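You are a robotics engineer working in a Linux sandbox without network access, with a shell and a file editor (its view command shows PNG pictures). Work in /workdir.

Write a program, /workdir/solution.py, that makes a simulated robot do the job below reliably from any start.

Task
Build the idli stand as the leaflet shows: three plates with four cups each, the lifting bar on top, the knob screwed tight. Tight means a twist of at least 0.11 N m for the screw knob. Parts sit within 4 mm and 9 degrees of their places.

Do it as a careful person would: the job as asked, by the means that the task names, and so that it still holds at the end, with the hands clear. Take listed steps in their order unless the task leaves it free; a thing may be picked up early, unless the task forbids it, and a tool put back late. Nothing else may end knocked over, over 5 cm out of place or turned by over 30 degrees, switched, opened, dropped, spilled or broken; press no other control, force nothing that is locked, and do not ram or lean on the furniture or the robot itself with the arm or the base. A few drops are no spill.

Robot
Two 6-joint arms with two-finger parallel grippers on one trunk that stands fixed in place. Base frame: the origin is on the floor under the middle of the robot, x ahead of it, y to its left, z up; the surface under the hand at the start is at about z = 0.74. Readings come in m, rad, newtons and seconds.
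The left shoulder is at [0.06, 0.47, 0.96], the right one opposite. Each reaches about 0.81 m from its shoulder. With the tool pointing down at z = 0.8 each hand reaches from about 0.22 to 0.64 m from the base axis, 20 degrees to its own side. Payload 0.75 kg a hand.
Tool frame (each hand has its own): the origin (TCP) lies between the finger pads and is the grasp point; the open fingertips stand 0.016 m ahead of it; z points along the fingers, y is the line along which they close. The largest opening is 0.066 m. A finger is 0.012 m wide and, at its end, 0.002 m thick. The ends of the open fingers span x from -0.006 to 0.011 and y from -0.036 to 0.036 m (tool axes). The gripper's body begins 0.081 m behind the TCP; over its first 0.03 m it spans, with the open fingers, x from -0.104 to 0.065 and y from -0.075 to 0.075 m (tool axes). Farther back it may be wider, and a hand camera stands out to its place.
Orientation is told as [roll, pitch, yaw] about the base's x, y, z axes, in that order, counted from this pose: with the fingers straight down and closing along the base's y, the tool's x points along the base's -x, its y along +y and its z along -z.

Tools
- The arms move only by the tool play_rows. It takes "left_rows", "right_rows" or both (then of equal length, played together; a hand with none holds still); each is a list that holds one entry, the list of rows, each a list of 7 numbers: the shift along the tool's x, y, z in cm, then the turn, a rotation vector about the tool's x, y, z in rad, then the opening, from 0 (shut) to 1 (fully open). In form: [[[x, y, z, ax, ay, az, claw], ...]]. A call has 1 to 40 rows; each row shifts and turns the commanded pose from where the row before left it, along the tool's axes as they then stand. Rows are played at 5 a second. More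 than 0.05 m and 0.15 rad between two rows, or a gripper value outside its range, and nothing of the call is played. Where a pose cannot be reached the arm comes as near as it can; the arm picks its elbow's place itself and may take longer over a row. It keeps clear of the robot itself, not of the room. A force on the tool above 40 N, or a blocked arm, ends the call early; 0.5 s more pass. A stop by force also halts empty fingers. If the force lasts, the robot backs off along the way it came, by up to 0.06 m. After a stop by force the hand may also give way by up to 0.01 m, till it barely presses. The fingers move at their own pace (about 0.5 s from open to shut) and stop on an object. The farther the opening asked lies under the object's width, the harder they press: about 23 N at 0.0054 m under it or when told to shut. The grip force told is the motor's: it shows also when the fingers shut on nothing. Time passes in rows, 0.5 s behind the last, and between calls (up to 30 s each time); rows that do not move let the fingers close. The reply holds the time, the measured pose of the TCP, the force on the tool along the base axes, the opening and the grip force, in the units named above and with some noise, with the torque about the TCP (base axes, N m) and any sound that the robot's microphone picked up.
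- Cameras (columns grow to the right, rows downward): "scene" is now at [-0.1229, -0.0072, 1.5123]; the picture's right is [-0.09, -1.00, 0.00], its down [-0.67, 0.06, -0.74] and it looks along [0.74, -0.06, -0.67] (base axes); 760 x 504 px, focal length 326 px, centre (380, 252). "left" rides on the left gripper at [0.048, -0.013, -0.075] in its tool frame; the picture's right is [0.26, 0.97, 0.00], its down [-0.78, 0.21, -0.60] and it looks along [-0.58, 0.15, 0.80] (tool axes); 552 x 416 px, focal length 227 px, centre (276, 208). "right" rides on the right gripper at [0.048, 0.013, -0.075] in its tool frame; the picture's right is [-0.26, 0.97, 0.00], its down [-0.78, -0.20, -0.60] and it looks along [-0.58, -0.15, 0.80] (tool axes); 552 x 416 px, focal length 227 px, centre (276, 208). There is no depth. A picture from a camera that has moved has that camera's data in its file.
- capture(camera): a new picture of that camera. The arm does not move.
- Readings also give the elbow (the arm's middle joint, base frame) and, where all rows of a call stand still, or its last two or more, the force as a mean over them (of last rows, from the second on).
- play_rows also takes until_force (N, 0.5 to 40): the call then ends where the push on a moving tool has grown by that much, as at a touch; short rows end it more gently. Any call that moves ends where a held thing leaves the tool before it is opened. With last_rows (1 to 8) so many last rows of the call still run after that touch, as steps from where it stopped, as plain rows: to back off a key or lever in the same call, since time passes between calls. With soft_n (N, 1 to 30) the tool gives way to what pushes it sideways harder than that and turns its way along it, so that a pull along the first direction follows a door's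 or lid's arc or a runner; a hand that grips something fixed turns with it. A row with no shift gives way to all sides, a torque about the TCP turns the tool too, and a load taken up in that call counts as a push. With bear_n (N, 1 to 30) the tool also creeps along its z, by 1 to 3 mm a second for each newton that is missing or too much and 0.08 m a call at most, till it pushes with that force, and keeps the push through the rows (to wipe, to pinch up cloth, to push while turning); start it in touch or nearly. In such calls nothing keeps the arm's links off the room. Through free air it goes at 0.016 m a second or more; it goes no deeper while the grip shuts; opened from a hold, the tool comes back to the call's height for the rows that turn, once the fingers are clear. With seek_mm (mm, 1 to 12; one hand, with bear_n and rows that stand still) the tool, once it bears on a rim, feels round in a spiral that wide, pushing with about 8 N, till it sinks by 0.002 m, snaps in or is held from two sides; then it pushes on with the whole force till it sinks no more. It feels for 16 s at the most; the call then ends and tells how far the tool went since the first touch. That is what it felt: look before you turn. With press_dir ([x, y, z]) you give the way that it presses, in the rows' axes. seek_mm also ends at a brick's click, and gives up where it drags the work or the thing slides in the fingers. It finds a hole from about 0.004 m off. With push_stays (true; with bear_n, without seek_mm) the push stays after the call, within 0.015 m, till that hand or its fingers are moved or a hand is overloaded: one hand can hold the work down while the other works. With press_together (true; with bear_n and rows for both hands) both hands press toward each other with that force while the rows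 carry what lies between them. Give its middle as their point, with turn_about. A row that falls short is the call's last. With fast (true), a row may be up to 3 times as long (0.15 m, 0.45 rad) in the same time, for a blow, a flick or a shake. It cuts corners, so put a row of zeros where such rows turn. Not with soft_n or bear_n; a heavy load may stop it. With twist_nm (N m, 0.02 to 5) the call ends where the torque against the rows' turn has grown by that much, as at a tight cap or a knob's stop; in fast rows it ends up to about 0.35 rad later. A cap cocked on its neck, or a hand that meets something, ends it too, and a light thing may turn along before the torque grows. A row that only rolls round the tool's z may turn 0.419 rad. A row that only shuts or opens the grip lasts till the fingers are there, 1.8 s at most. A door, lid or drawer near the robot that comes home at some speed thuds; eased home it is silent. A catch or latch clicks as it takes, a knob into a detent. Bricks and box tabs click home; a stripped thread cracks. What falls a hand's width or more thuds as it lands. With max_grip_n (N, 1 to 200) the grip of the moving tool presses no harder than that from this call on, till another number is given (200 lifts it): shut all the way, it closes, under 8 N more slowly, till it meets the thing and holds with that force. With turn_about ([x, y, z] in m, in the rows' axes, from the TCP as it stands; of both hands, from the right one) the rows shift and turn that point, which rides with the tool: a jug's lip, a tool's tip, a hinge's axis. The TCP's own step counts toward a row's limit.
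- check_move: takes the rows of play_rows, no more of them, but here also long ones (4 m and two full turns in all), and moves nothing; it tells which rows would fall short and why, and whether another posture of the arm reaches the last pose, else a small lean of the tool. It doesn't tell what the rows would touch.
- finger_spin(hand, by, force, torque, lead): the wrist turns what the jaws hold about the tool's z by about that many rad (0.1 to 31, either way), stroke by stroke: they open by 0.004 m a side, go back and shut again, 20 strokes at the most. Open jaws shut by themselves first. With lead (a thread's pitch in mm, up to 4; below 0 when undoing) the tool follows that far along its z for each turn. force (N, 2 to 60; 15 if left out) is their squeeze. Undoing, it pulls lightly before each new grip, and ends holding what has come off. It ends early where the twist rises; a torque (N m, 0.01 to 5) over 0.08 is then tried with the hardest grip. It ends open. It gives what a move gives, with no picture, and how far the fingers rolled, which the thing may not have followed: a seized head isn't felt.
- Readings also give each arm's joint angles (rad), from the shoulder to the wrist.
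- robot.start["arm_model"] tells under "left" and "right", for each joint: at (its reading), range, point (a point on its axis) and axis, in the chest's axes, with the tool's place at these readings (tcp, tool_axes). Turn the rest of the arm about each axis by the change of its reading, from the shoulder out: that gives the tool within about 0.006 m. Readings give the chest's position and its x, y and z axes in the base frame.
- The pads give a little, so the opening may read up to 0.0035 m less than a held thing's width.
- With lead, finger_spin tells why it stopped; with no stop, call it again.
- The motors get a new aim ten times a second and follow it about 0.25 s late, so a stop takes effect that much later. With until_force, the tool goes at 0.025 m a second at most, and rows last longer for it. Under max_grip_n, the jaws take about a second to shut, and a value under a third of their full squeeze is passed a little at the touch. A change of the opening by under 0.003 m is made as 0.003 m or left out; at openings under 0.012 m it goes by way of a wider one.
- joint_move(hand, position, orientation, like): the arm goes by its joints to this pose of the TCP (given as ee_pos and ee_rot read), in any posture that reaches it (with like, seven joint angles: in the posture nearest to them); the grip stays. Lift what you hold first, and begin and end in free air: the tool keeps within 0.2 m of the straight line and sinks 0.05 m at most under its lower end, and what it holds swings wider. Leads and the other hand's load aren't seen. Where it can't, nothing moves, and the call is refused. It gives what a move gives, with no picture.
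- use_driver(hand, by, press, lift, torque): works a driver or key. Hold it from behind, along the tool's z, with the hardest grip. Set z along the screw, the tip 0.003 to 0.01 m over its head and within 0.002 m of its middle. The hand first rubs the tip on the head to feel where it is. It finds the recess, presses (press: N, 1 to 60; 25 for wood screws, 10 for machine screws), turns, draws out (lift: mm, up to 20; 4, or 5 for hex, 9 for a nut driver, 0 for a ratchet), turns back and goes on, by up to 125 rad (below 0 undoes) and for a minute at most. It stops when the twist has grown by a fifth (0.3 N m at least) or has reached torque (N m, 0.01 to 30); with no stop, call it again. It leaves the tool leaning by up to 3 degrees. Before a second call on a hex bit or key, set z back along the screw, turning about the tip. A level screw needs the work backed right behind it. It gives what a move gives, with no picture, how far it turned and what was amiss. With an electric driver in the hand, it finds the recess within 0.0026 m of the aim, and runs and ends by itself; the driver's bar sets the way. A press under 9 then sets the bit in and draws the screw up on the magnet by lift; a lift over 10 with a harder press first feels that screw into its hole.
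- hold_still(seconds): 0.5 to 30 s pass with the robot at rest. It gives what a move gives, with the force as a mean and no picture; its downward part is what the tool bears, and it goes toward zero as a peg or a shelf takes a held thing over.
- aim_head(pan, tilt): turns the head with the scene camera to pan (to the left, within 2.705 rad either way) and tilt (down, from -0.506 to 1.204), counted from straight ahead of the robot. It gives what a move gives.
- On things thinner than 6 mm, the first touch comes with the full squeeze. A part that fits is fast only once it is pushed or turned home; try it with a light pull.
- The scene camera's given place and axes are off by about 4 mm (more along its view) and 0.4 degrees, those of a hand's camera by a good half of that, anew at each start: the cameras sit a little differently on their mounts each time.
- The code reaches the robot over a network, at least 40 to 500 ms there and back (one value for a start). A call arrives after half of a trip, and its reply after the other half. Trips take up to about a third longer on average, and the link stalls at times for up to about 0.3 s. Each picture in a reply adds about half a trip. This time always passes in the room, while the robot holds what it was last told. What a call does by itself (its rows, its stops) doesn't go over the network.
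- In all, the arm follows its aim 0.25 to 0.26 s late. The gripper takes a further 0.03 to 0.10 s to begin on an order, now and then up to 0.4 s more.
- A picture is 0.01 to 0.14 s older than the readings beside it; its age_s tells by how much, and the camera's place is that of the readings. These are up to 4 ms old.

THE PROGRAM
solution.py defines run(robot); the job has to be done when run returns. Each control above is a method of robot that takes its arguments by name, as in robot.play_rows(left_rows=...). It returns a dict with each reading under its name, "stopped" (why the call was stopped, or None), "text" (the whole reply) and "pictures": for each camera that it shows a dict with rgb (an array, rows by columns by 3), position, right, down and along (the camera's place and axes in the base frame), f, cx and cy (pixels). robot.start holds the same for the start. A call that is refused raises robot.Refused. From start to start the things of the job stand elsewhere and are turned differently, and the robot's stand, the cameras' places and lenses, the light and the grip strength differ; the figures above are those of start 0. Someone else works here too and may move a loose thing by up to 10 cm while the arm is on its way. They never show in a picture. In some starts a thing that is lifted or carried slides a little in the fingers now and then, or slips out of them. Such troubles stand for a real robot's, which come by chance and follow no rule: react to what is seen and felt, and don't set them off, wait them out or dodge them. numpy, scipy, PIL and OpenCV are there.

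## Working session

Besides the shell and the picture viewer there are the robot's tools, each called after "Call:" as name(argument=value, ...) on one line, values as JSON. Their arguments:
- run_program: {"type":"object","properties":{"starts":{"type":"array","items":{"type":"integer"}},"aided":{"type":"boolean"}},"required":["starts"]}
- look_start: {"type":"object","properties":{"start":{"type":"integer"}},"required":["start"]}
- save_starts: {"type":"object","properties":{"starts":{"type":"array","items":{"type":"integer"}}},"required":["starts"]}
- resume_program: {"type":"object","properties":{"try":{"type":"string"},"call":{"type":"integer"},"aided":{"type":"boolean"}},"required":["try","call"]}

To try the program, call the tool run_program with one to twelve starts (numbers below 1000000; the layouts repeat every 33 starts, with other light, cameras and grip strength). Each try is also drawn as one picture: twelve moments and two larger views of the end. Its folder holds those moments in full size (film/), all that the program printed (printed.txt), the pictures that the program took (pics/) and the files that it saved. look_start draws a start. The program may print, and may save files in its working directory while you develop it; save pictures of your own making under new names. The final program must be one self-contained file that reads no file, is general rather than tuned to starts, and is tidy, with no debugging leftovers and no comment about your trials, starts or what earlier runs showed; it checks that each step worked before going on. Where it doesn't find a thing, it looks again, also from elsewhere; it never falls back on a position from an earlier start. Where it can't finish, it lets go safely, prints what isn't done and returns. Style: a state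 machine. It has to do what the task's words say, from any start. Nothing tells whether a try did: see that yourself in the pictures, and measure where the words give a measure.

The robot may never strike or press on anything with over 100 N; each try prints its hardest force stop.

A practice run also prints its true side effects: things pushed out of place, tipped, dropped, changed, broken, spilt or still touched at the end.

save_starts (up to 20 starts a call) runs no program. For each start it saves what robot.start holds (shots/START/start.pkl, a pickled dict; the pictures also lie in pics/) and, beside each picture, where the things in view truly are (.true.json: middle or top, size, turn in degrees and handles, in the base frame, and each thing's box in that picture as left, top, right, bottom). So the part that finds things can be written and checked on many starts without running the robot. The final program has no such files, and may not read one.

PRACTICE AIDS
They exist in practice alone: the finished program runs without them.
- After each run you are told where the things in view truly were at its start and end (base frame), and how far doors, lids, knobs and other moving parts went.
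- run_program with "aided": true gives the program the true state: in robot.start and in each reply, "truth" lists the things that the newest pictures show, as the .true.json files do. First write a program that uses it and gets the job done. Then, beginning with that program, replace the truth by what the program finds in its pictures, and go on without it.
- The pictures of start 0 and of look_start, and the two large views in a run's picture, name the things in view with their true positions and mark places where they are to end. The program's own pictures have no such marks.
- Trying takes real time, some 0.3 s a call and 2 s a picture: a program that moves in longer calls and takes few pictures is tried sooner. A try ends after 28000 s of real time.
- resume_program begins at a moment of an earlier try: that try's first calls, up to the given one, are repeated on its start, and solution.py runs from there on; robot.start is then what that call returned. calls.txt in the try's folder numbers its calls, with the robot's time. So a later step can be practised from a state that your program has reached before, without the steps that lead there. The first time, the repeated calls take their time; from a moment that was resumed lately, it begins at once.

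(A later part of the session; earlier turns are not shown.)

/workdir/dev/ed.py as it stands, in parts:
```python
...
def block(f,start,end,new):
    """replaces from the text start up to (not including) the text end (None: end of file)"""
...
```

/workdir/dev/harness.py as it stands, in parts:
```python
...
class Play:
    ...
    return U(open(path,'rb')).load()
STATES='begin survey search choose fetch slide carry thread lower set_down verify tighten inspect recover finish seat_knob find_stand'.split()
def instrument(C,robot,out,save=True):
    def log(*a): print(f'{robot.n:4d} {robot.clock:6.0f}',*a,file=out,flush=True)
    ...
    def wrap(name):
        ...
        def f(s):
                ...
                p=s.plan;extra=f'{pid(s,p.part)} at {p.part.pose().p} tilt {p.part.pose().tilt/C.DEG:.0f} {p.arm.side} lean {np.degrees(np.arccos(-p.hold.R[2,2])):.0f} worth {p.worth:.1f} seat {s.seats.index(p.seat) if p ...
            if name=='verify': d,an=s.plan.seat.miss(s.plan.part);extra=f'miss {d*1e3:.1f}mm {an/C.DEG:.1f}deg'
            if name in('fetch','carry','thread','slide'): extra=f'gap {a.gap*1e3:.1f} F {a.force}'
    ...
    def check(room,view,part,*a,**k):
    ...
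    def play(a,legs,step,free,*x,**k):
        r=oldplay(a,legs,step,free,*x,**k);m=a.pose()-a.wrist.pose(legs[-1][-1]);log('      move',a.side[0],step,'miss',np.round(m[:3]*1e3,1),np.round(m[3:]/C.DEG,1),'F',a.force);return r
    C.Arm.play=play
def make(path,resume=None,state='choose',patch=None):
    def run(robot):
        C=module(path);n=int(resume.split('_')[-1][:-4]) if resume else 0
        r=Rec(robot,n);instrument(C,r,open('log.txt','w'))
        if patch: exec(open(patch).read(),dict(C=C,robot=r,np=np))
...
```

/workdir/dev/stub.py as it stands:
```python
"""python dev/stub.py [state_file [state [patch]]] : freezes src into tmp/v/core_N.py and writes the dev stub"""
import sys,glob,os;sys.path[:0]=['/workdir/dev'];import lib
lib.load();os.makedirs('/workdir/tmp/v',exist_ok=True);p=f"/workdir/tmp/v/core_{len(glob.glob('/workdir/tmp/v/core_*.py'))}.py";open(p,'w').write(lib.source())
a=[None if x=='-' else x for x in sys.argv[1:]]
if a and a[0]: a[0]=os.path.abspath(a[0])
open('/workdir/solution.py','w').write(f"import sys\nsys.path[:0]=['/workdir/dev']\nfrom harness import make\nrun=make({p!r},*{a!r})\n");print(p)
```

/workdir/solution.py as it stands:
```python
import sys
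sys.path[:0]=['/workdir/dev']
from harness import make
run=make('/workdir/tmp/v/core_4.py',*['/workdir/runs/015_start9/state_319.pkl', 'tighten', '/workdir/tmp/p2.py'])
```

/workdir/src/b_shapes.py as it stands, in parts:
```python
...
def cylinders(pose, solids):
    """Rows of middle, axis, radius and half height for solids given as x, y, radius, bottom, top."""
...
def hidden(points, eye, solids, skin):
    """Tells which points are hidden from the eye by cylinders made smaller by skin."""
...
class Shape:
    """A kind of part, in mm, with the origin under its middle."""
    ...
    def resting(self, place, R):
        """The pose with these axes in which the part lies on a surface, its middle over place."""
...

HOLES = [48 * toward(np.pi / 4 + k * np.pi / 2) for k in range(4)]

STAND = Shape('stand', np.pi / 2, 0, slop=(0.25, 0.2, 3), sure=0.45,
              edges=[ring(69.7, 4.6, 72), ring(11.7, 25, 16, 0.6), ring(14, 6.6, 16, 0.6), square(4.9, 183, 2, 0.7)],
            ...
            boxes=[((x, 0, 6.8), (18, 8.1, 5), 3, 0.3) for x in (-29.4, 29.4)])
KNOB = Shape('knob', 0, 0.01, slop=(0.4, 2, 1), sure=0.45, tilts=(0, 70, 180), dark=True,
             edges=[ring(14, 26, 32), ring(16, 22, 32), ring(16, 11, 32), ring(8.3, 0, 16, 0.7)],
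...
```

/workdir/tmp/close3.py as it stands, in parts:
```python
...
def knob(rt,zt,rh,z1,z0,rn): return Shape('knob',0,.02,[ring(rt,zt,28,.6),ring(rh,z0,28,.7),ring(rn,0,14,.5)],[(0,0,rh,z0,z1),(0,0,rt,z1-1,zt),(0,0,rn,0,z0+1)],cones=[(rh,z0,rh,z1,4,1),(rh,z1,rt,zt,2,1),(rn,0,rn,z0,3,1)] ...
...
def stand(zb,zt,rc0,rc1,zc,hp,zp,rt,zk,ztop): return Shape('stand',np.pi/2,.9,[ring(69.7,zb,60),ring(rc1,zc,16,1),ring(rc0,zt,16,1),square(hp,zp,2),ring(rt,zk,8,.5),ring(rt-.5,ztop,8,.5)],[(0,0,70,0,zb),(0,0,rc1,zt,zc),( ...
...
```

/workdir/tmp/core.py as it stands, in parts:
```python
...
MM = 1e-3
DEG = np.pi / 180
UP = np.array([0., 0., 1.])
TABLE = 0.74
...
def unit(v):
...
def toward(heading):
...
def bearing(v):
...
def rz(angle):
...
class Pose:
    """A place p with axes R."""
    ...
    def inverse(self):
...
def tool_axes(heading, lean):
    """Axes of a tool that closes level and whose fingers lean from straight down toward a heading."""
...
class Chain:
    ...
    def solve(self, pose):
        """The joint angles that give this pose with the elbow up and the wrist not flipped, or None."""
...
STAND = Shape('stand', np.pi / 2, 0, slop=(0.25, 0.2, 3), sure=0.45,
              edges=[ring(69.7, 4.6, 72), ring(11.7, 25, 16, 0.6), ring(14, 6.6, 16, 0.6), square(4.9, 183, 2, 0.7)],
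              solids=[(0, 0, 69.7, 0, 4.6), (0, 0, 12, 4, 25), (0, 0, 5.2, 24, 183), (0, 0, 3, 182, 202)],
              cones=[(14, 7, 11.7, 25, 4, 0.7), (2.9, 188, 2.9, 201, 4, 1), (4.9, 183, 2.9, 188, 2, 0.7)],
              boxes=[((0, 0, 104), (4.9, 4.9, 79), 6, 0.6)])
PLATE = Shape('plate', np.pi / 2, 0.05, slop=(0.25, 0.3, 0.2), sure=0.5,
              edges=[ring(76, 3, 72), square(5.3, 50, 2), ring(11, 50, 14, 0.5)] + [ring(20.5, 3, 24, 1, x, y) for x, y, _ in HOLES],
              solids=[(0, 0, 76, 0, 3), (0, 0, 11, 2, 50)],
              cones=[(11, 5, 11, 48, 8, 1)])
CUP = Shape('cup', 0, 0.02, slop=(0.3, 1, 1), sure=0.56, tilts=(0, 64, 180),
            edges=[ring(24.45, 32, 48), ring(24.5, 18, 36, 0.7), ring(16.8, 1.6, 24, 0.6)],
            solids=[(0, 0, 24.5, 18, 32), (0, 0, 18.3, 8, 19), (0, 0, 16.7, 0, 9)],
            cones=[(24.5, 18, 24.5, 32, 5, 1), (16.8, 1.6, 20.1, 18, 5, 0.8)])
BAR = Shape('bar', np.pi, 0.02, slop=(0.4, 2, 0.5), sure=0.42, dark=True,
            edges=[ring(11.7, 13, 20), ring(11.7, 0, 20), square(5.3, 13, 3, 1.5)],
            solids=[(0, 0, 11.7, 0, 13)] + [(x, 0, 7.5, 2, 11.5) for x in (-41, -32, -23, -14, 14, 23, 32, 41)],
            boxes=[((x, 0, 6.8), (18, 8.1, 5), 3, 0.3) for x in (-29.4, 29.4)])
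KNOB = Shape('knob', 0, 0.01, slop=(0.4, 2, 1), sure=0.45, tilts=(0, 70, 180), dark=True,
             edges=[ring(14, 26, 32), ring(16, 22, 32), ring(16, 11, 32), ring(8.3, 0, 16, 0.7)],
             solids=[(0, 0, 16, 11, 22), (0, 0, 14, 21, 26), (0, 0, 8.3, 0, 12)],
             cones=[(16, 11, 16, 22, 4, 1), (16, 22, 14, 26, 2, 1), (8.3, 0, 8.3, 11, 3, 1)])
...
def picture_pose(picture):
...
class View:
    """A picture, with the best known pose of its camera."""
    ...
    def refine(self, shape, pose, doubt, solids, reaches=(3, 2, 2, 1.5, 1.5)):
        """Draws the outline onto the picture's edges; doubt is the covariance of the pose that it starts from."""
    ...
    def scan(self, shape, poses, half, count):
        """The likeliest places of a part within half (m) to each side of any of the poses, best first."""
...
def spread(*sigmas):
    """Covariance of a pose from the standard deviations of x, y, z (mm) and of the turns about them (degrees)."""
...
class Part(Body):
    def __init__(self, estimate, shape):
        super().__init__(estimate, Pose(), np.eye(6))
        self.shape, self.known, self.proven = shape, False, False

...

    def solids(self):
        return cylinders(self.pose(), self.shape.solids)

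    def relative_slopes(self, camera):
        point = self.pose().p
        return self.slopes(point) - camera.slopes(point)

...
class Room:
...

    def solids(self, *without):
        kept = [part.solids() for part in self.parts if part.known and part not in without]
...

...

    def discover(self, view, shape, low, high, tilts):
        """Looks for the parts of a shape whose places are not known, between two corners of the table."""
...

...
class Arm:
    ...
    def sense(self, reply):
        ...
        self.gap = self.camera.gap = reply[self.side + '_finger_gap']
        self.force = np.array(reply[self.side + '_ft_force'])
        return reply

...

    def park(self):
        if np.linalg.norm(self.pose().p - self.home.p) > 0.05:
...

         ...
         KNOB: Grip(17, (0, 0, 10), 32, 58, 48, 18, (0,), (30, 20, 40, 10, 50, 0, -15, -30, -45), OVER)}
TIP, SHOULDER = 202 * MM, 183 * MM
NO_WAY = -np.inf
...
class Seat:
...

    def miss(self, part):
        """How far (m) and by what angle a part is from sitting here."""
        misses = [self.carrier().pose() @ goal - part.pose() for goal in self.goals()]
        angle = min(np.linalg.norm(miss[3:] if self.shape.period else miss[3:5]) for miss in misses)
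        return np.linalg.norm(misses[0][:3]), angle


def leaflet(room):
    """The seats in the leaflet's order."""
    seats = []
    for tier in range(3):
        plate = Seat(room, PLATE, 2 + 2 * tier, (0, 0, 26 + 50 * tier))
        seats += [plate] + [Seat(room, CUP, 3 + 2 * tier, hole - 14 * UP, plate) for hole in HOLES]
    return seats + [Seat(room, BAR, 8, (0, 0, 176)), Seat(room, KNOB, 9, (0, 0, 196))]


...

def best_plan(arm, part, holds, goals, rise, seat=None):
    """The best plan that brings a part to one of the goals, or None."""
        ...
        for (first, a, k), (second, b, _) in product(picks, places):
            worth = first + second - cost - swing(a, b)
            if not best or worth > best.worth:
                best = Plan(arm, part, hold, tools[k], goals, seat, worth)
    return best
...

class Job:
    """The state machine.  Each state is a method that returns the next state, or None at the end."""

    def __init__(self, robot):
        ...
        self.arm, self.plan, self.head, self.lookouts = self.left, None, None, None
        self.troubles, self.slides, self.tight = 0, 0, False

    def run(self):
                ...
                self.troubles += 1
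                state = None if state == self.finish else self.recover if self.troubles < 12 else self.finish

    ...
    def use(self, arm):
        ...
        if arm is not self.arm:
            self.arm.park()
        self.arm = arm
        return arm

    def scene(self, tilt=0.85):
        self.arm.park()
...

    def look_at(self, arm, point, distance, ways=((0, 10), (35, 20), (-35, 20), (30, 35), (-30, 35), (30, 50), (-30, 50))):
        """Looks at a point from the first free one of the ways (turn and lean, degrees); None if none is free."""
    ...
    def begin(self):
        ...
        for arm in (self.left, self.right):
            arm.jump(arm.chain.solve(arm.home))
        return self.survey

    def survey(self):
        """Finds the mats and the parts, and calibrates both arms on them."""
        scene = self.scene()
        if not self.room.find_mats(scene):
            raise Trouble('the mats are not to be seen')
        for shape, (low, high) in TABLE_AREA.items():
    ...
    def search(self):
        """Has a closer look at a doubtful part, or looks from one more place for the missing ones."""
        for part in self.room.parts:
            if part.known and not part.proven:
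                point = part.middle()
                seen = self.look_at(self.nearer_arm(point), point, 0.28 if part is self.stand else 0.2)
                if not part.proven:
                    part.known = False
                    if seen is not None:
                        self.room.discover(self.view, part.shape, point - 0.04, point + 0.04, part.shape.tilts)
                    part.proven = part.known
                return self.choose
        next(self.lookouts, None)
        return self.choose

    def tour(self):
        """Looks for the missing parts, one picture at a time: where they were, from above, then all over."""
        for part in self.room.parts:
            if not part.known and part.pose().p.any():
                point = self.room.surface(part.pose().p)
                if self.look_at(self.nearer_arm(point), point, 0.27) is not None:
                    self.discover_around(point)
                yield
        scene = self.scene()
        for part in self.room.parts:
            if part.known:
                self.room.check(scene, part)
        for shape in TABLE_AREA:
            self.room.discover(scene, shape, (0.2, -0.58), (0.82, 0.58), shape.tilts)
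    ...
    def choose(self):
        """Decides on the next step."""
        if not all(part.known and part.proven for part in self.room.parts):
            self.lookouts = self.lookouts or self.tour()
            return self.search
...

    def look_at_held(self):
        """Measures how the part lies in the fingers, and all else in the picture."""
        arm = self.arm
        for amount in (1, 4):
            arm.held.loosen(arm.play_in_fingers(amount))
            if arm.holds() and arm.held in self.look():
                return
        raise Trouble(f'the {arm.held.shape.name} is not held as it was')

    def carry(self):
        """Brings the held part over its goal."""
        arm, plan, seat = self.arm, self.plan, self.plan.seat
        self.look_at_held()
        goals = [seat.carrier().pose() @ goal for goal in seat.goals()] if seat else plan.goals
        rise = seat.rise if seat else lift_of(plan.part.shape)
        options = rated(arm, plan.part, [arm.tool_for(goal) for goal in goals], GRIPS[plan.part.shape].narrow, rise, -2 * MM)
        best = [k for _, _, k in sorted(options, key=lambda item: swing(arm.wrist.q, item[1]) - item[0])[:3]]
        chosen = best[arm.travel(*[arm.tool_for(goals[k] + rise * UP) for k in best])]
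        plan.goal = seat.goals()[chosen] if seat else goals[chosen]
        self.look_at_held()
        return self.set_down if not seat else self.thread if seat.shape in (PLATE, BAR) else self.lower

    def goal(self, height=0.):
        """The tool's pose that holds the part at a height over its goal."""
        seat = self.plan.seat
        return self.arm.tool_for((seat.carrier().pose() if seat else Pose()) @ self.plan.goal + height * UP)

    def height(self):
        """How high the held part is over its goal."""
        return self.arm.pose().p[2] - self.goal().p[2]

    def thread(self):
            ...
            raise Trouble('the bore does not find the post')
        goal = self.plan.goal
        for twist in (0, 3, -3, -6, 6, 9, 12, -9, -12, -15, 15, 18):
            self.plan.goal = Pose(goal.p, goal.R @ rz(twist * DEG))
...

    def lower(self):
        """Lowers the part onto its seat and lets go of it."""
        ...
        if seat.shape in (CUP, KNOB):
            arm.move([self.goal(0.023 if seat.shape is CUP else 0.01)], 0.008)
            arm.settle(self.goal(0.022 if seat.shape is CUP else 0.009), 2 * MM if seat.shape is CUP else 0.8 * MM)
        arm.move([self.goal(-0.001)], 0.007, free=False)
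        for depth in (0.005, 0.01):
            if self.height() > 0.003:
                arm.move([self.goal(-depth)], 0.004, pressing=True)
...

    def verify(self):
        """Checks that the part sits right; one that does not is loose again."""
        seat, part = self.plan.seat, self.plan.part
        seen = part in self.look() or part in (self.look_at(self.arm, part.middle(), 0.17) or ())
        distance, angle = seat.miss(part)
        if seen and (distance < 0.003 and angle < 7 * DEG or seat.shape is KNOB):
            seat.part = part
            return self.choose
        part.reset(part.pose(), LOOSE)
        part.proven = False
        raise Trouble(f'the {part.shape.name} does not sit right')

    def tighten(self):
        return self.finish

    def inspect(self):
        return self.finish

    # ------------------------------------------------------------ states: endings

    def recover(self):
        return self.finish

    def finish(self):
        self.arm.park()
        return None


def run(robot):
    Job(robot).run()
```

View /workdir/start0/pics/000_scene.png

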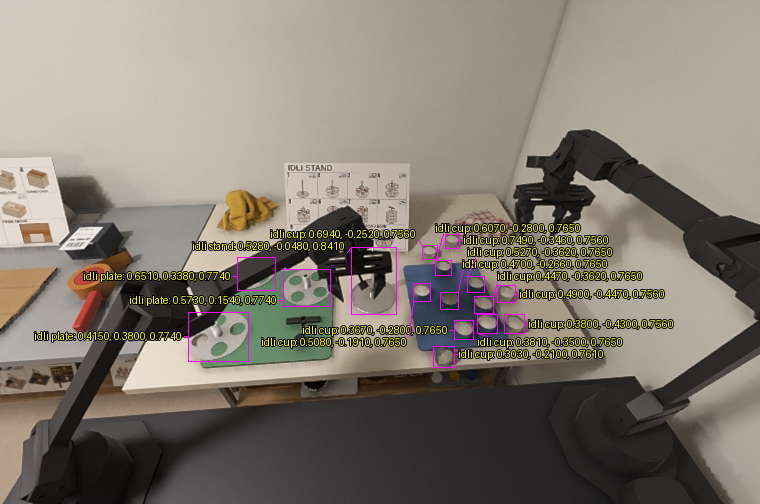

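```bash
cd /workdir && cat > tmp/e1.py <<'EOF'
import sys;sys.path[:0]=['/workdir/dev'];from ed import *
# ---- shapes
sub('b',"STAND = Shape('stand', np.pi / 2, 0, slop=(0.25, 0.2, 3), sure=0.45,","STAND = Shape('stand', np.pi / 2, 0, slop=(0.25, 0.2, 8), sure=0.45,")
sub('b',"slop=(0.4, 2, 1), sure=0.45, tilts","slop=(0.4, 2, 1), sure=0.41, tilts")
sub('b',"HOLES = [",'''class Stack:
    """Parts that are put together, as one shape with the first one's origin."""

    def __init__(self, parts):
        self.members = [(part.shape, parts[0].pose().inverse() @ part.pose()) for part in parts]
        self.height, self.dark = parts[0].shape.height, False

    def outline(self, pose, eye):
        solids, shown = [cylinders(pose @ local, shape.solids) for shape, local in self.members], []
        for k, (shape, local) in enumerate(self.members):
            edges = shape.outline(pose @ local, eye)
            covered = hidden(edges[0], eye, np.concatenate([np.zeros((0, 8)), *solids[:k], *solids[k + 1:]]), -0.5 * MM)
            shown.append([column[~covered] for column in edges])
        return [np.concatenate(column) for column in zip(*shown)]


HOLES = [''')
# ---- estimate
sub('d','''    def solids(self):
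        return cylinders(self.pose(), self.shape.solids)
''','''    def solids(self):
        return cylinders(self.pose(), self.shape.solids)

    def rides_on(self, other):
        return self is other or isinstance(self.carrier, Part) and self.carrier.rides_on(other)
''')
# ---- room
sub('e','''    def solids(self, *without):''','''    def built(self):
        """The stand and what is on it."""
        return [part for part in self.parts if part.known and part.rides_on(self.stand)]

    def solids(self, *without):''')
sub('e','''    def discover(self, view, shape''','''    def find_stand(self, view):
        """Looks for the stand, with all that is on it, round about its last place; tells whether it was found."""
        stack, last, solids = Stack(self.built()), self.stand.pose(), self.solids(*self.built())
        poses = [Pose(last.p + [x, y, 0], rz(last.yaw + turned * DEG))
                 for x, y in product((0, -0.08, 0.08), repeat=2) for turned in range(-40, 41, 10)]
        fits = [view.refine(stack, pose, FLAT, solids) for pose in [last, *view.scan(stack, poses, 0.04, 8)]]
        best = max(fits, key=lambda fit: fit.evidence)
        if best.quality < 0.38 or best.share < 0.4:
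            return False
        if np.linalg.norm(best.pose.p - last.p) > 0.006 or abs(wrap(best.pose.yaw - last.yaw)) > 5 * DEG:
            self.stand.reset(Pose([*best.pose.p[:2], TABLE], rz(best.pose.yaw)), FLAT / 9)
        return True

    def discover(self, view, shape''')
# ---- arm
sub('f',"        self.force = np.array(reply[self.side + '_ft_force'])\n","        self.force, self.torque = np.array(reply[self.side + '_ft_force']), np.array(reply[self.side + '_wrist_torque'])\n")
sub('f','''    def park(self):''','''    def withdraw(self):
        """Takes the tool a little way from whatever it may touch."""
        here, solids = self.pose(), self.room.solids(self.held)
        ways = [0.018 * UP - 0.05 * here.axis, 0.05 * UP, 0.03 * unit(self.chain.shoulder - here.p) + 0.02 * UP]
        ways = [legs for legs in (self.trace([here + way]) for way in ways[self.held is not None:]) if legs]
        if ways:
            self.play(max(ways, key=lambda legs: sum(min(self.room_at(q, solids, self.gap), 0.01) for q in legs[0][1:5])), 0.008, False)

    def sink(self):
        """Goes straight down till the tool or its load touches something."""
        row = [*(-0.6 * self.pose().R[2]).tolist(), 0, 0, 0, self.opening / 0.066]
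        self.sense(self.robot.play_rows(**{self.side + '_rows': [[row] * 40]}, until_force=6))
        self.lose_step()

    def park(self):''')
# ---- plan
sub('g','''    def miss(self, part):
        """How far (m) and by what angle a part is from sitting here."""
        misses = [self.carrier().pose() @ goal - part.pose() for goal in self.goals()]
        angle = min(np.linalg.norm(miss[3:] if self.shape.period else miss[3:5]) for miss in misses)
        return np.linalg.norm(misses[0][:3]), angle
''','''    def miss(self, part):
        """How far (m) aside, how far in height, and by what tilt a part is from sitting here."""
        pose = self.pose().inverse() @ part.pose()
        return np.linalg.norm(pose.p[:2]), pose.p[2], pose.tilt

    def suits(self, part):
        return (np.abs(self.miss(part)) < SEAT_LIMITS[self.shape] * np.array([MM, MM, DEG])).all()

    def fill(self, part):
        """Notes that the part sits here.  One on the post is known to be in line with it."""
        self.part = part
        if not self.under:
            place = self.pose().p if self.shape is not KNOB else np.r_[self.pose().p[:2], part.pose().p[2]]
            part.reset(Pose(place, rz(part.pose().yaw)), spread(0.3, 0.3, 0.6, 0.3, 0.3, 1), self.room.stand)
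''')
sub('g',"TIP, SHOULDER =","SEAT_LIMITS = {PLATE: (3.5, 3.5, 4), CUP: (4, 2.8, 7), BAR: (3.5, 4, 12), KNOB: (4, 9, 15)}\nTIP, SHOULDER =")
sub('g',"Seat(room, KNOB, 9, (0, 0, 196))","Seat(room, KNOB, 9, (0, 0, 194))")
sub('g','''            worth = first + second - cost - swing(a, b)
            if not best or worth > best.worth:
                best = Plan(arm, part, hold, tools[k], goals, seat, worth)''','''            worth = first + second - cost - swing(a, b) - shunned(part, tools[k])
            if not best or worth > best.worth:
                best = Plan(arm, part, hold, tools[k], goals, seat, worth)''')
sub('g','''def best_plan(''','''def shunned(part, tool):
    """The cost of a grip that is like those which have failed on this part."""
    return sum(2 * np.exp(-(np.linalg.norm((tool - failed)[3:]) / 0.4) ** 2) for failed in part.failed_grips)


def best_plan(''')
sub('d',"self.shape, self.known, self.proven = shape, False, False","self.shape, self.known, self.proven, self.failed_grips = shape, False, False, []")
# ---- job
sub('h',"        self.troubles, self.slides, self.tight = 0, 0, False\n","        self.troubles, self.slides, self.strokes, self.tight = 0, 0, 0, False\n")
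sub('h',"state = None if state == self.finish else self.recover if self.troubles < 12 else self.finish","state = None if state == self.finish else self.recover if self.troubles < PATIENCE else self.finish")
sub('h',"\n\nclass Job:","PATIENCE = 25\nSTROKE = 2.6\n\n\nclass Job:")
block('h',"    def scene(self","    def look_at(self",'''    def scene(self):
        """Takes a picture with the head's camera."""
        picture = self.robot.capture(camera='scene')['pictures']['scene']
        self.head = self.head or Camera(self.room.estimate, picture_pose(picture), spread(5, 5, 7, 0.45, 0.45, 0.45))
        return View(picture, self.head)

    def look(self):
        """Takes a picture with the working arm and checks all parts in it; tells which were seen."""
        view, seen, gone = self.arm.picture(), set(), []
        distances = {part: np.linalg.norm(part.middle() - view.pose.p) for part in self.room.parts if part.known}
        for part in sorted(distances, key=lambda part: distances[part] / part.shape.radius):
            found = self.room.check(view, part) if distances[part] < 0.42 else None
            if found:
                seen.add(part)
            elif found is False and part is not self.arm.held and distances[part] < 0.3 and self.room.in_full_view(view, part):
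                gone.append(part)
        for part in gone:
            part.proven, part.known = False, part.rides_on(self.stand)
        for part in gone:
            self.room.discover(view, part.shape, part.pose().p - 0.13, part.pose().p + 0.13, part.shape.tilts)
        self.view = view
        return seen

''')
sub('h','''            arm.jump(arm.chain.solve(arm.home))
''','''            arm.jump(arm.chain.solve(arm.home))
        self.robot.aim_head(pan=0., tilt=0.85)
''')
sub('h','''        for part in self.room.parts:
            if part.known and not part.proven:
                point = part.middle()
                seen = self.look_at(self.nearer_arm(point), point, 0.28 if part is self.stand else 0.2)
                if not part.proven:
                    part.known = False
                    if seen is not None:
                        self.room.discover(self.view, part.shape, point - 0.04, point + 0.04, part.shape.tilts)
                    part.proven = part.known
                return self.choose
        next(self.lookouts, None)
        return self.choose
''','''        for part in self.room.parts:
            if part.known and not part.proven:
                point = part.middle()
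                seen = self.look_at(self.nearer_arm(point), point, 0.2)
                if part not in (seen or ()) or not (part.proven or part.carrier):
                    part.known, part.carrier = False, None
                    if seen is not None:
                        self.room.discover(self.view, part.shape, point - 0.04, point + 0.04, part.shape.tilts)
                part.proven = part.known
                return self.choose
        next(self.lookouts, None)
        return self.choose

    def find_stand(self):
        """Looks for the stand, which may have been moved, first from afar and then from near by."""
        self.arm.park()
        self.room.find_stand(self.scene())
        for arm in (self.right, self.left):
            if self.look_at(arm, self.stand.middle() - 0.03 * UP, 0.28) is not None and self.room.find_stand(self.view):
                self.look()
                for part in self.room.built():
                    part.proven = True
                return self.choose
        self.stand.known = len(self.room.built()) > 1
        raise Trouble('the stand is not to be seen')
''')
sub('h','''        scene = self.scene()
        for part in self.room.parts:
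            if part.known:''','''        self.arm.park()
        scene = self.scene()
        for part in self.room.parts:
            if part.known:''')
sub('h','''        if not all(part.known and part.proven for part in self.room.parts):
''','''        for seat in self.seats:
            if seat.part and not (seat.part.known and seat.part.carrier):
                seat.part = None
        if self.stand.known and not all(part.proven for part in self.room.built() if part.shape in (STAND, PLATE)):
            return self.find_stand
        if not all(part.known and part.proven for part in self.room.parts):
''')
block('h',"    def look_at_held(self)","    def goal(self",'''    def look_at_held(self):
        """Measures how the part lies in the fingers, and all else in the picture; tells which parts were seen."""
        arm = self.arm
        for amount in (1, 4):
            arm.held.loosen(arm.play_in_fingers(amount))
            seen = self.look() if arm.holds() else ()
            if arm.held in seen or arm.holds() and self.plan.tries > 1:
                return seen
        raise Trouble(f'the {arm.held.shape.name} is not held as it was')

    def carry(self):
        """Brings the held part over its goal."""
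        arm, plan, seat = self.arm, self.plan, self.plan.seat
        self.look_at_held()
        goals = [seat.carrier().pose() @ goal for goal in seat.goals()] if seat else plan.goals
        rise = seat.rise if seat else lift_of(plan.part.shape)
        options = rated(arm, plan.part, [arm.tool_for(goal) for goal in goals], GRIPS[plan.part.shape].narrow, rise, -2 * MM)
        best = [k for _, _, k in sorted(options, key=lambda item: swing(arm.wrist.q, item[1]) - item[0])[:3]]
        chosen = best[arm.travel(*[arm.tool_for(goals[k] + rise * UP) for k in best])]
        plan.goal = seat.goals()[chosen] if seat else goals[chosen]
        seen = self.look_at_held()
        if not seat:
            return self.set_down
        if not any(part in seen for part in self.room.built()):
            before = self.stand.pose()
            if not self.room.find_stand(self.scene()) or np.linalg.norm(self.stand.pose().p - before.p) > 0.006:
                self.stand.proven = False
                raise Trouble('the stand is not where it was')
        return self.thread if seat.shape in (PLATE, BAR) else self.lower

''')
sub('h','''    def goal(self, height=0.):
        """The tool's pose that holds the part at a height over its goal."""
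        seat = self.plan.seat
        return self.arm.tool_for((seat.carrier().pose() if seat else Pose()) @ self.plan.goal + height * UP)
''','''    def goal(self, height=0., twist=0):
        """The tool's pose that holds the part at a height over its goal, twisted by some degrees."""
        frame = self.plan.seat.carrier().pose() if self.plan.seat else Pose()
        return self.arm.tool_for(frame @ self.plan.goal @ Pose(R=rz(twist * DEG)) + height * UP)
''')
block('h',"        goal = self.plan.goal\n","    def lower(self)",'''        for twist in (0, 6, -6, -12, 12, 18, -18):
            arm.move([self.goal(shoulder - 0.012, twist)], 0.004, pressing=True)
            if self.height() < shoulder - 0.004:
                return self.square_up if self.plan.seat is self.seats[0] else self.lower
        raise Trouble('the bore does not pass the shoulder of the post')

    def square_up(self):
        """Twists the first plate through the play of its bore both ways, which sets the post square to it."""
        self.arm.move([self.goal(0.015)], 0.007, free=False)
        twists = [self.goal(0.015, twist) for twist in (9.5, -9.5, 0)]
        if self.arm.trace(twists):
            self.arm.move(twists, 0.004, free=False)
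        return self.lower

''')
sub('h',"2 * MM if seat.shape is CUP else 0.8 * MM","1.5 * MM if seat.shape is CUP else 0.8 * MM")
sub('h',"self.goal(0.023 if seat.shape is CUP else 0.01)","self.goal(0.023 if seat.shape is CUP else 0.012)")
sub('h',"self.goal(0.022 if seat.shape is CUP else 0.009)","self.goal(0.022 if seat.shape is CUP else 0.011)")
sub('h','''        for depth in (0.005, 0.01):
            if self.height() > 0.003:''','''        for depth in (0.005, 0.01):
            if self.height() > 0.003 and seat.shape is not KNOB:''')
block('h',"    def verify(self)","\n\ndef run(robot)",'''    def verify(self):
        """Checks that the part sits right; one that does not is loose again."""
        seat, part = self.plan.seat, self.plan.part
        seen = part in self.look() and seat.suits(part) or part in (self.look_at(self.arm, part.middle(), 0.17) or ())
        if not (seen and seat.suits(part)):
            part.reset(part.pose(), LOOSE)
            part.proven = False
            raise Trouble(f'the {part.shape.name} does not sit right')
        if seat is self.seats[0]:
            pose = part.pose()
            self.stand.local = Pose(self.stand.local.p, rz(pose.yaw - self.plan.goal.yaw))
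            part.local = self.stand.pose().inverse() @ pose
        seat.fill(part)
        return self.choose

    # ------------------------------------------------------------ states: screwing

    def over_knob(self, heading=None):
        """The upright pose of the tool on the post's axis that has the knob between the pads."""
        heading = bearing(-self.arm.pose().R[:, 0]) if heading is None else heading
        return Pose(self.stand.pose().p + (self.room.knob.local.p[2] + 0.028) * UP, tool_axes(heading, 0))

    def look_at_knob(self):
        self.stand.loosen(spread(1.5, 1.5, 0, 0, 0, 4))
        self.room.knob.loosen(spread(0, 0, 0.7, 0, 0, 0))
        self.room.bar.loosen(spread(0, 0, 0, 0, 0, 2))
        if not {self.room.knob, self.room.bar} & self.look():
            self.stand.proven = self.room.knob.proven = False
            raise Trouble('the knob is not to be seen on the post')

    def tighten(self):
        """Brings the right hand upright round the knob, and measures where the axis of its roll is."""
        arm = self.use(self.right)
        arm.opening, heading = 0.05, bearing(self.stand.pose().p - arm.chain.shoulder)
        self.plan = None
        arm.travel(self.over_knob(heading) + (0.025 * UP - 0.04 * toward(heading)))
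        self.look_at_knob()
        arm.move([self.over_knob(heading) + 0.003 * UP], 0.006)
        arm.settle(self.over_knob(heading), 1.5 * MM)
        for angle in (0, 1.6, -2.8):
            arm.roll(angle, 0.4)
            self.look_at_knob()
        return self.stroke

    def stroke(self):
        """Turns the knob by most of a turn with a light grip, or till it resists."""
        arm, self.strokes = self.arm, self.strokes + 1
        if self.strokes > 25:
            return self.finish
        arm.roll(-STROKE - arm.wrist.q[5], 0.4)
        self.look_at_knob()
        arm.settle(self.over_knob(), 1 * MM)
        arm.grip(0, max_grip_n=12)
        if abs(arm.gap - GRIPS[KNOB].width) > 0.005:
            raise Trouble('the knob is not between the fingers')
        if arm.roll(2 * STROKE - 0.2, 0.13, twist_nm=0.12):
            return self.pull_tight
        arm.grip(0.046)
        return self.stroke

    def pull_tight(self):
        """Turns on in small steps with the full grip, till the twist is well over what is asked."""
        arm, twists = self.arm, []
        arm.grip(0, max_grip_n=40)
        while len(twists) < 20 and not self.tight:
            arm.roll(0.01, 0.1)
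            twists.append(arm.torque[2])
            self.tight = np.median([0, *twists[-3:]]) > 0.2
        self.tight = self.tight or np.median(twists[-9:]) > 0.17
        arm.grip(0.056)
        away = 0.025 * UP + 0.015 * unit((arm.chain.shoulder - arm.pose().p) * [1, 1, 0])
        arm.roll(-arm.wrist.q[5], 0.4)
        arm.move([arm.pose() + away], 0.006, free=False)
        return self.choose

    def inspect(self):
        """Looks at the finished stand; a knob that has jammed short of the bar is not tight."""
        self.stand.loosen(spread(3, 3, 0, 0, 0, 8))
        self.room.knob.loosen(spread(0, 0, 2, 0, 0, 0))
        self.look_at(self.right, self.room.knob.middle(), 0.17, ((0, 45), (30, 45), (-30, 45), (0, 30)))
        self.tight = self.room.knob.local.p[2] < 0.1915
        return self.finish if self.tight else self.tighten

    # ------------------------------------------------------------ states: endings

    def recover(self):
        """Gets the arm clear after a step has failed.  A part still held gets one more try, or is put aside."""
        arm, plan, part = self.arm, self.plan, self.arm.held
        self.lookouts = None
        if plan:
            plan.part.failed_grips.append(plan.tool)
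        if not arm.holds():
            if part:
                arm.drop()
                part.known = False
            arm.grip(max(arm.opening, 0.056))
            arm.withdraw()
            self.plan = None
            return self.choose
        plan.tries += 1
        if plan.tries > 3:
            return self.lay_down
        if plan.seat and plan.goal and self.height() < plan.seat.rise:
            arm.move([arm.pose() + (plan.seat.rise - self.height()) * UP], 0.007, free=False)
        elif not arm.in_step:
            arm.withdraw()
        plan.goal = None
        if plan.tries > 1 or not self.stand.proven:
            spots = free_spots(self.room, part, arm.chain.shoulder, 0.42)[:12:3]
            plan.seat, plan.goals = None, [part.shape.resting(spot, rz(k * np.pi / 6)) for spot in spots for k in range(12)]
        return self.carry

    def lay_down(self):
        """Lays the held part on whatever is under it."""
        part = self.arm.held
        self.arm.sink()
        self.let_go(None)
        part.proven = False
        return self.choose

    def finish(self):
        """Lets go, takes the hands away and tells what is not done."""
        undone = [f'step {seat.step}: a {seat.shape.name} is not in its place' for seat in self.seats if not seat.part]
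        print('\\n'.join(undone + ['The stand is built.' if self.tight else 'The knob is not screwed tight.']))
        if self.arm.holds():
            self.arm.sink()
        if self.arm.opening == 0:
            self.arm.held = None
            self.arm.grip(0.06)
            self.arm.withdraw()
        self.arm.park()
        return None
''')
EOF
python tmp/e1.py && python - <<'EOF'
import re
p='/workdir/dev/harness.py';s=open(p).read()
s=s.replace("recover finish seat_knob find_stand'","recover finish find_stand square_up stroke pull_tight lay_down'")
s=s.replace("if name=='verify': d,an=s.plan.seat.miss(s.plan.part);extra=f'miss {d*1e3:.1f}mm {an/C.DEG:.1f}deg'","if name=='verify': d,h,an=s.plan.seat.miss(s.plan.part);extra=f'miss {d*1e3:.1f} {h*1e3:.1f}mm {an/C.DEG:.1f}deg'\n            if name in('stroke','pull_tight','inspect'): extra=f'knob z {s.room.knob.local.p[2]*1e3:.1f} stand {s.stand.pose().p} {s.stand.pose().yaw/C.DEG:.1f} tight {s.tight}'")
s=s.replace("    C.Arm.play=play\n","    C.Arm.play=play;oldroll=C.Arm.roll\n    def roll(a,angle,step,**k):\n        r=oldroll(a,angle,step,**k)\n        if a.opening==0: log('      roll',f'{angle:.2f} q5 {a.wrist.q[5]:.3f} T',a.torque,'F',a.force,'gap',a.gap,r and 'STOP')\n        return r\n    C.Arm.roll=roll\n")
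open(p,'w').write(s)
EOF
python dev/stub.py
```

```text
/workdir/tmp/v/core_5.py
```

Call:
run_program(starts=[3,4,6,7], aided=true)

```text
start 3: the program ran to its end; ended at 3487 s after 1149 calls; force stops 0; side effects: none; picture: runs/017_start3/film.png
truly, at the start (base frame, m): idli stand middle [0.461, 0.012, 0.841], turned -14.0 degrees; idli plate middle [0.566, 0.428, 0.774], turned 99.0 degrees; idli cup middle [0.317, -0.148, 0.765], turned -90.0 degrees; idli cup middle [0.289, -0.24, 0.765], turned 96.0 degrees; idli cup middle [0.294, -0.338, 0.765], turned 1.0 degrees; idli cup middle [0.426, -0.397, 0.756], turned 105.0 degrees; idli plate middle [0.523, 0.204, 0.774], turned -79.0 degrees; idli cup middle [0.397, -0.23, 0.765], turned -90.0 degrees; idli cup middle [0.397, -0.312, 0.765], turned -90.0 degrees; idli cup middle [0.499, -0.151, 0.765], turned -23.0 degrees; idli cup middle [0.498, -0.229, 0.765], turned 73.0 degrees; idli plate middle [0.351, 0.376, 0.774], turned -68.0 degrees; idli cup middle [0.507, -0.389, 0.756], turned 23.0 degrees; idli cup middle [0.589, -0.045, 0.756], turned -8.0 degrees; idli cup middle [0.586, -0.212, 0.765], turned -55.0 degrees; idli cup middle [0.598, -0.373, 0.756], turned -68.0 degrees
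truly, at the end (base frame, m): idli stand middle [0.338, -0.001, 0.841], turned -35.0 degrees; idli plate middle [0.566, 0.428, 0.774], turned 99.0 degrees; idli cup middle [0.33, 0.045, 0.767], turned -64.0 degrees; idli cup middle [0.289, -0.24, 0.765], turned 96.0 degrees; idli cup middle [0.294, -0.338, 0.765], turned 1.0 degrees; idli cup middle [0.426, -0.397, 0.756], turned 105.0 degrees; idli plate middle [0.338, -0.001, 0.791], turned -125.0 degrees; idli cup middle [0.397, -0.23, 0.765], turned -90.0 degrees; idli cup middle [0.397, -0.312, 0.765], turned -90.0 degrees; idli cup middle [0.499, -0.151, 0.765], turned -23.0 degrees; idli cup middle [0.498, -0.229, 0.765], turned 73.0 degrees; idli plate middle [0.351, 0.376, 0.774], turned -68.0 degrees; idli cup middle [0.507, -0.389, 0.756], turned 23.0 degrees; idli cup middle [0.589, -0.045, 0.756], turned -8.0 degrees; idli cup middle [0.586, -0.212, 0.765], turned -55.0 degrees; idli cup middle [0.598, -0.373, 0.756], turned -68.0 degrees
verify: the cup does not sit right
search: not found: cup
search: not found: cup
search: not found: cup
search: not found: cup
search: not found: cup
search: not found: cup
search: not found: cup
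search: not found: cup
search: not found: cup
search: not found: cup
search: not found: cup
search: not found: cup
search: not found: cup
search: not found: cup
search: not found: cup
search: not found: cup
search: not found: cup
search: not found: cup
search: not found: cup
search: not found: cup
search: not found: cup
search: not found: cup
search: not found: cup
search: not found: cup
step 3: a cup is not in its place
step 3: a cup is not in its place
step 3: a cup is not in its place
step 3: a cup is not in its place
step 4: a plate is not in its place
step 5: a cup is not in its place
step 5: a cup is not in its place
step 5: a cup is not in its place
step 5: a cup is not in its place
step 6: a plate is not in its place
step 7: a cup is not in its place
step 7: a cup is not in its place
step 7: a cup is not in its place
step 7: a cup is not in its place
step 8: a bar is not in its place
step 9: a knob is not in its place
The knob is not screwed tight.
seated 1 tight False troubles 25

start 4: the program ran to its end; ended at 298 s after 139 calls; force stops 0; side effects: none; picture: runs/017_start4/film.png
truly, at the start (base frame, m): idli stand middle [0.417, 0.012, 0.841], turned 171.0 degrees; idli plate middle [0.567, 0.402, 0.774], turned 99.0 degrees; idli cup middle [0.308, -0.151, 0.765], turned -89.0 degrees; idli cup middle [0.28, -0.236, 0.765], turned -163.0 degrees; idli cup middle [0.484, -0.23, 0.765], turned -176.0 degrees; idli cup middle [0.388, -0.15, 0.765], turned -89.0 degrees; idli plate middle [0.523, 0.204, 0.774], turned -79.0 degrees; idli cup middle [0.376, -0.313, 0.765], turned 168.0 degrees; idli cup middle [0.469, -0.404, 0.756], turned 79.0 degrees; idli cup middle [0.468, -0.149, 0.765], turned -89.0 degrees; idli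 cup middle [0.352, -0.407, 0.756], turned -14.0 degrees; idli plate middle [0.351, 0.376, 0.774], turned -68.0 degrees; idli cup middle [0.47, -0.313, 0.765], turned -89.0 degrees; idli cup middle [0.586, -0.144, 0.765], turned 170.0 degrees; idli cup middle [0.615, -0.221, 0.756], turned 102.0 degrees; idli cup middle [0.706, -0.299, 0.756], turned -169.0 degrees
truly, at the end (base frame, m): idli stand middle [0.39, 0.01, 0.841], turned 150.0 degrees; idli plate middle [0.567, 0.402, 0.774], turned 99.0 degrees; idli cup middle [0.308, -0.151, 0.765], turned -89.0 degrees; idli cup middle [0.28, -0.236, 0.765], turned -163.0 degrees; idli cup middle [0.484, -0.23, 0.765], turned -176.0 degrees; idli cup middle [0.388, -0.15, 0.765], turned -89.0 degrees; idli plate middle [0.527, 0.028, 0.768], turned -150.0 degrees; idli cup middle [0.376, -0.313, 0.765], turned 168.0 degrees; idli cup middle [0.469, -0.404, 0.756], turned 79.0 degrees; idli cup middle [0.468, -0.149, 0.765], turned -89.0 degrees; idli cup middle [0.352, -0.407, 0.756], turned -14.0 degrees; idli plate middle [0.351, 0.376, 0.774], turned -68.0 degrees; idli cup middle [0.47, -0.313, 0.765], turned -89.0 degrees; idli cup middle [0.586, -0.144, 0.765], turned 170.0 degrees; idli cup middle [0.615, -0.221, 0.756], turned 102.0 degrees; idli cup middle [0.706, -0.299, 0.756], turned -169.0 degrees
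carry: the left arm was stopped: stopped in row 5 (left hand): the held thing left the tool; the commanded pose is now the measured one
carry: the stand is not where it was
choose: the stand cannot be brought within reach
choose: the stand cannot be brought within reach
choose: the stand cannot be brought within reach
choose: the stand cannot be brought within reach
choose: the stand cannot be brought within reach
choose: the stand cannot be brought within reach
choose: the stand cannot be brought within reach
choose: the stand cannot be brought within reach
choose: the stand cannot be brought within reach
choose: the stand cannot be brought within reach
choose: the stand cannot be brought within reach
choose: the stand cannot be brought within reach
choose: the stand cannot be brought within reach
choose: the stand cannot be brought within reach
choose: the stand cannot be brought within reach
choose: the stand cannot be brought within reach
choose: the stand cannot be brought within reach
choose: the stand cannot be brought within reach
choose: the stand cannot be brought within reach
choose: the stand cannot be brought within reach
choose: the stand cannot be brought within reach
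choose: the stand cannot be brought within reach
choose: the stand cannot be brought within reach
step 2: a plate is not in its place
step 3: a cup is not in its place
step 3: a cup is not in its place
step 3: a cup is not in its place
step 3: a cup is not in its place
step 4: a plate is not in its place
step 5: a cup is not in its place
step 5: a cup is not in its place
step 5: a cup is not in its place
step 5: a cup is not in its place
step 6: a plate is not in its place
step 7: a cup is not in its place
step 7: a cup is not in its place
step 7: a cup is not in its place
step 7: a cup is not in its place
step 8: a bar is not in its place
step 9: a knob is not in its place
The knob is not screwed tight.
seated 0 tight False troubles 25

start 6: the program ran to its end; ended at 3067 s after 1077 calls; force stops 0; side effects: none; picture: runs/017_start6/film.png
truly, at the start (base frame, m): idli stand middle [0.577, -0.035, 0.841], turned 7.0 degrees; idli plate middle [0.656, 0.416, 0.773], turned 6.0 degrees; idli cup middle [0.386, -0.204, 0.765], turned 161.0 degrees; idli cup middle [0.393, -0.283, 0.765], turned -75.0 degrees; idli cup middle [0.378, -0.439, 0.756], turned -33.0 degrees; idli cup middle [0.497, -0.198, 0.765], turned -90.0 degrees; idli plate middle [0.623, 0.154, 0.774], turned -79.0 degrees; idli cup middle [0.512, -0.335, 0.765], turned 5.0 degrees; idli cup middle [0.501, -0.448, 0.756], turned 121.0 degrees; idli cup middle [0.586, -0.452, 0.756], turned -164.0 degrees; idli cup middle [0.574, -0.244, 0.765], turned -147.0 degrees; idli plate middle [0.461, 0.354, 0.774], turned 169.0 degrees; idli cup middle [0.577, -0.362, 0.765], turned -90.0 degrees; idli cup middle [0.613, -0.161, 0.765], turned -15.0 degrees; idli cup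 middle [0.757, -0.299, 0.756], turned -155.0 degrees; idli cup middle [0.669, -0.358, 0.765], turned -117.0 degrees
truly, at the end (base frame, m): idli stand middle [0.421, -0.059, 0.841], turned -41.0 degrees; idli plate middle [0.656, 0.416, 0.773], turned 6.0 degrees; idli cup middle [0.469, -0.056, 0.768], turned 144.0 degrees; idli cup middle [0.374, -0.061, 0.768], turned -49.0 degrees; idli cup middle [0.378, -0.439, 0.756], turned -33.0 degrees; idli cup middle [0.469, -0.055, 0.818], turned -100.0 degrees; idli plate middle [0.421, -0.059, 0.791], turned -133.0 degrees; idli cup middle [0.419, -0.011, 0.817], turned 55.0 degrees; idli cup middle [0.501, -0.448, 0.756], turned 121.0 degrees; idli cup middle [0.586, -0.452, 0.756], turned -164.0 degrees; idli cup middle [0.423, -0.105, 0.768], turned -114.0 degrees; idli plate middle [0.421, -0.059, 0.841], turned 138.0 degrees; idli cup middle [0.418, -0.009, 0.842], turned -68.0 degrees; idli cup middle [0.418, -0.012, 0.768], turned 48.0 degrees; idli cup middle [0.757, -0.299, 0.756], turned -155.0 degrees; idli cup middle [0.429, -0.259, 0.765], turned -56.0 degrees
verify: the cup does not sit right
carry: the right arm finds no free way
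lower: the cup sticks 9 mm over its seat
lower: the cup sticks 15 mm over its seat
lower: the cup sticks 17 mm over its seat
verify: the cup does not sit right
lower: the cup sticks 28 mm over its seat
carry: the cup is not held as it was
verify: the cup does not sit right
search: not found: cup
search: not found: cup
search: not found: cup
search: not found: cup
search: not found: cup
search: not found: cup
search: not found: cup
search: not found: cup
search: not found: cup
search: not found: cup
search: not found: cup
search: not found: cup
search: not found: cup
search: not found: cup
search: not found: cup
search: not found: cup
step 5: a cup is not in its place
step 5: a cup is not in its place
step 5: a cup is not in its place
step 6: a plate is not in its place
step 7: a cup is not in its place
step 7: a cup is not in its place
step 7: a cup is not in its place
step 7: a cup is not in its place
step 8: a bar is not in its place
step 9: a knob is not in its place
The knob is not screwed tight.
seated 7 tight False troubles 25

start 7: the program did not end by itself; ended at 39245 s after 10310 calls; force stops 0; side effects: none; picture: runs/017_start7/film.png
truly, at the start (base frame, m): idli stand middle [0.409, -0.086, 0.841], turned -81.0 degrees; idli plate middle [0.575, 0.294, 0.774], turned -178.0 degrees; idli cup middle [0.316, -0.263, 0.765], turned -91.0 degrees; idli cup middle [0.453, -0.49, 0.756], turned -50.0 degrees; idli cup middle [0.295, -0.462, 0.765], turned -16.0 degrees; idli cup middle [0.396, -0.264, 0.765], turned -91.0 degrees; idli plate middle [0.526, 0.099, 0.774], turned -81.0 degrees; idli cup middle [0.395, -0.346, 0.765], turned -91.0 degrees; idli cup middle [0.394, -0.428, 0.765], turned -91.0 degrees; idli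 cup middle [0.486, -0.258, 0.765], turned -89.0 degrees; idli cup middle [0.294, -0.348, 0.765], turned 152.0 degrees; idli plate middle [0.361, 0.277, 0.774], turned -70.0 degrees; idli cup middle [0.477, -0.367, 0.765], turned -141.0 degrees; idli cup middle [0.59, -0.135, 0.756], turned 109.0 degrees; idli cup middle [0.565, -0.331, 0.765], turned 34.0 degrees; idli cup middle [0.56, -0.5, 0.756], turned -63.0 degrees
truly, at the end (base frame, m): idli stand middle [0.359, -0.117, 0.841], turned -132.0 degrees; idli plate middle [0.575, 0.294, 0.774], turned -178.0 degrees; idli cup middle [0.362, -0.27, 0.789], turned -111.0 degrees; idli cup middle [0.453, -0.49, 0.756], turned -50.0 degrees; idli cup middle [0.295, -0.462, 0.765], turned -16.0 degrees; idli cup middle [0.361, -0.27, 0.765], turned -129.0 degrees; idli plate middle [0.359, -0.117, 0.791], turned -134.0 degrees; idli cup middle [0.395, -0.346, 0.765], turned -91.0 degrees; idli cup middle [0.394, -0.428, 0.765], turned -91.0 degrees; idli cup middle [0.486, -0.258, 0.765], turned -89.0 degrees; idli cup middle [0.294, -0.348, 0.765], turned 152.0 degrees; idli plate middle [0.361, 0.277, 0.774], turned -70.0 degrees; idli cup middle [0.477, -0.367, 0.765], turned -141.0 degrees; idli cup middle [0.59, -0.135, 0.756], turned 109.0 degrees; idli cup middle [0.565, -0.331, 0.765], turned 34.0 degrees; idli cup middle [0.56, -0.5, 0.756], turned -63.0 degrees
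fetch: the left arm was stopped: stopped in row 6 (left hand): the held thing left the tool; the commanded pose is now the measured one
verify: the cup does not sit right
verify: the cup does not sit right
lower: the cup sticks 10 mm over its seat
lower: the cup sticks 14 mm over its seat
```

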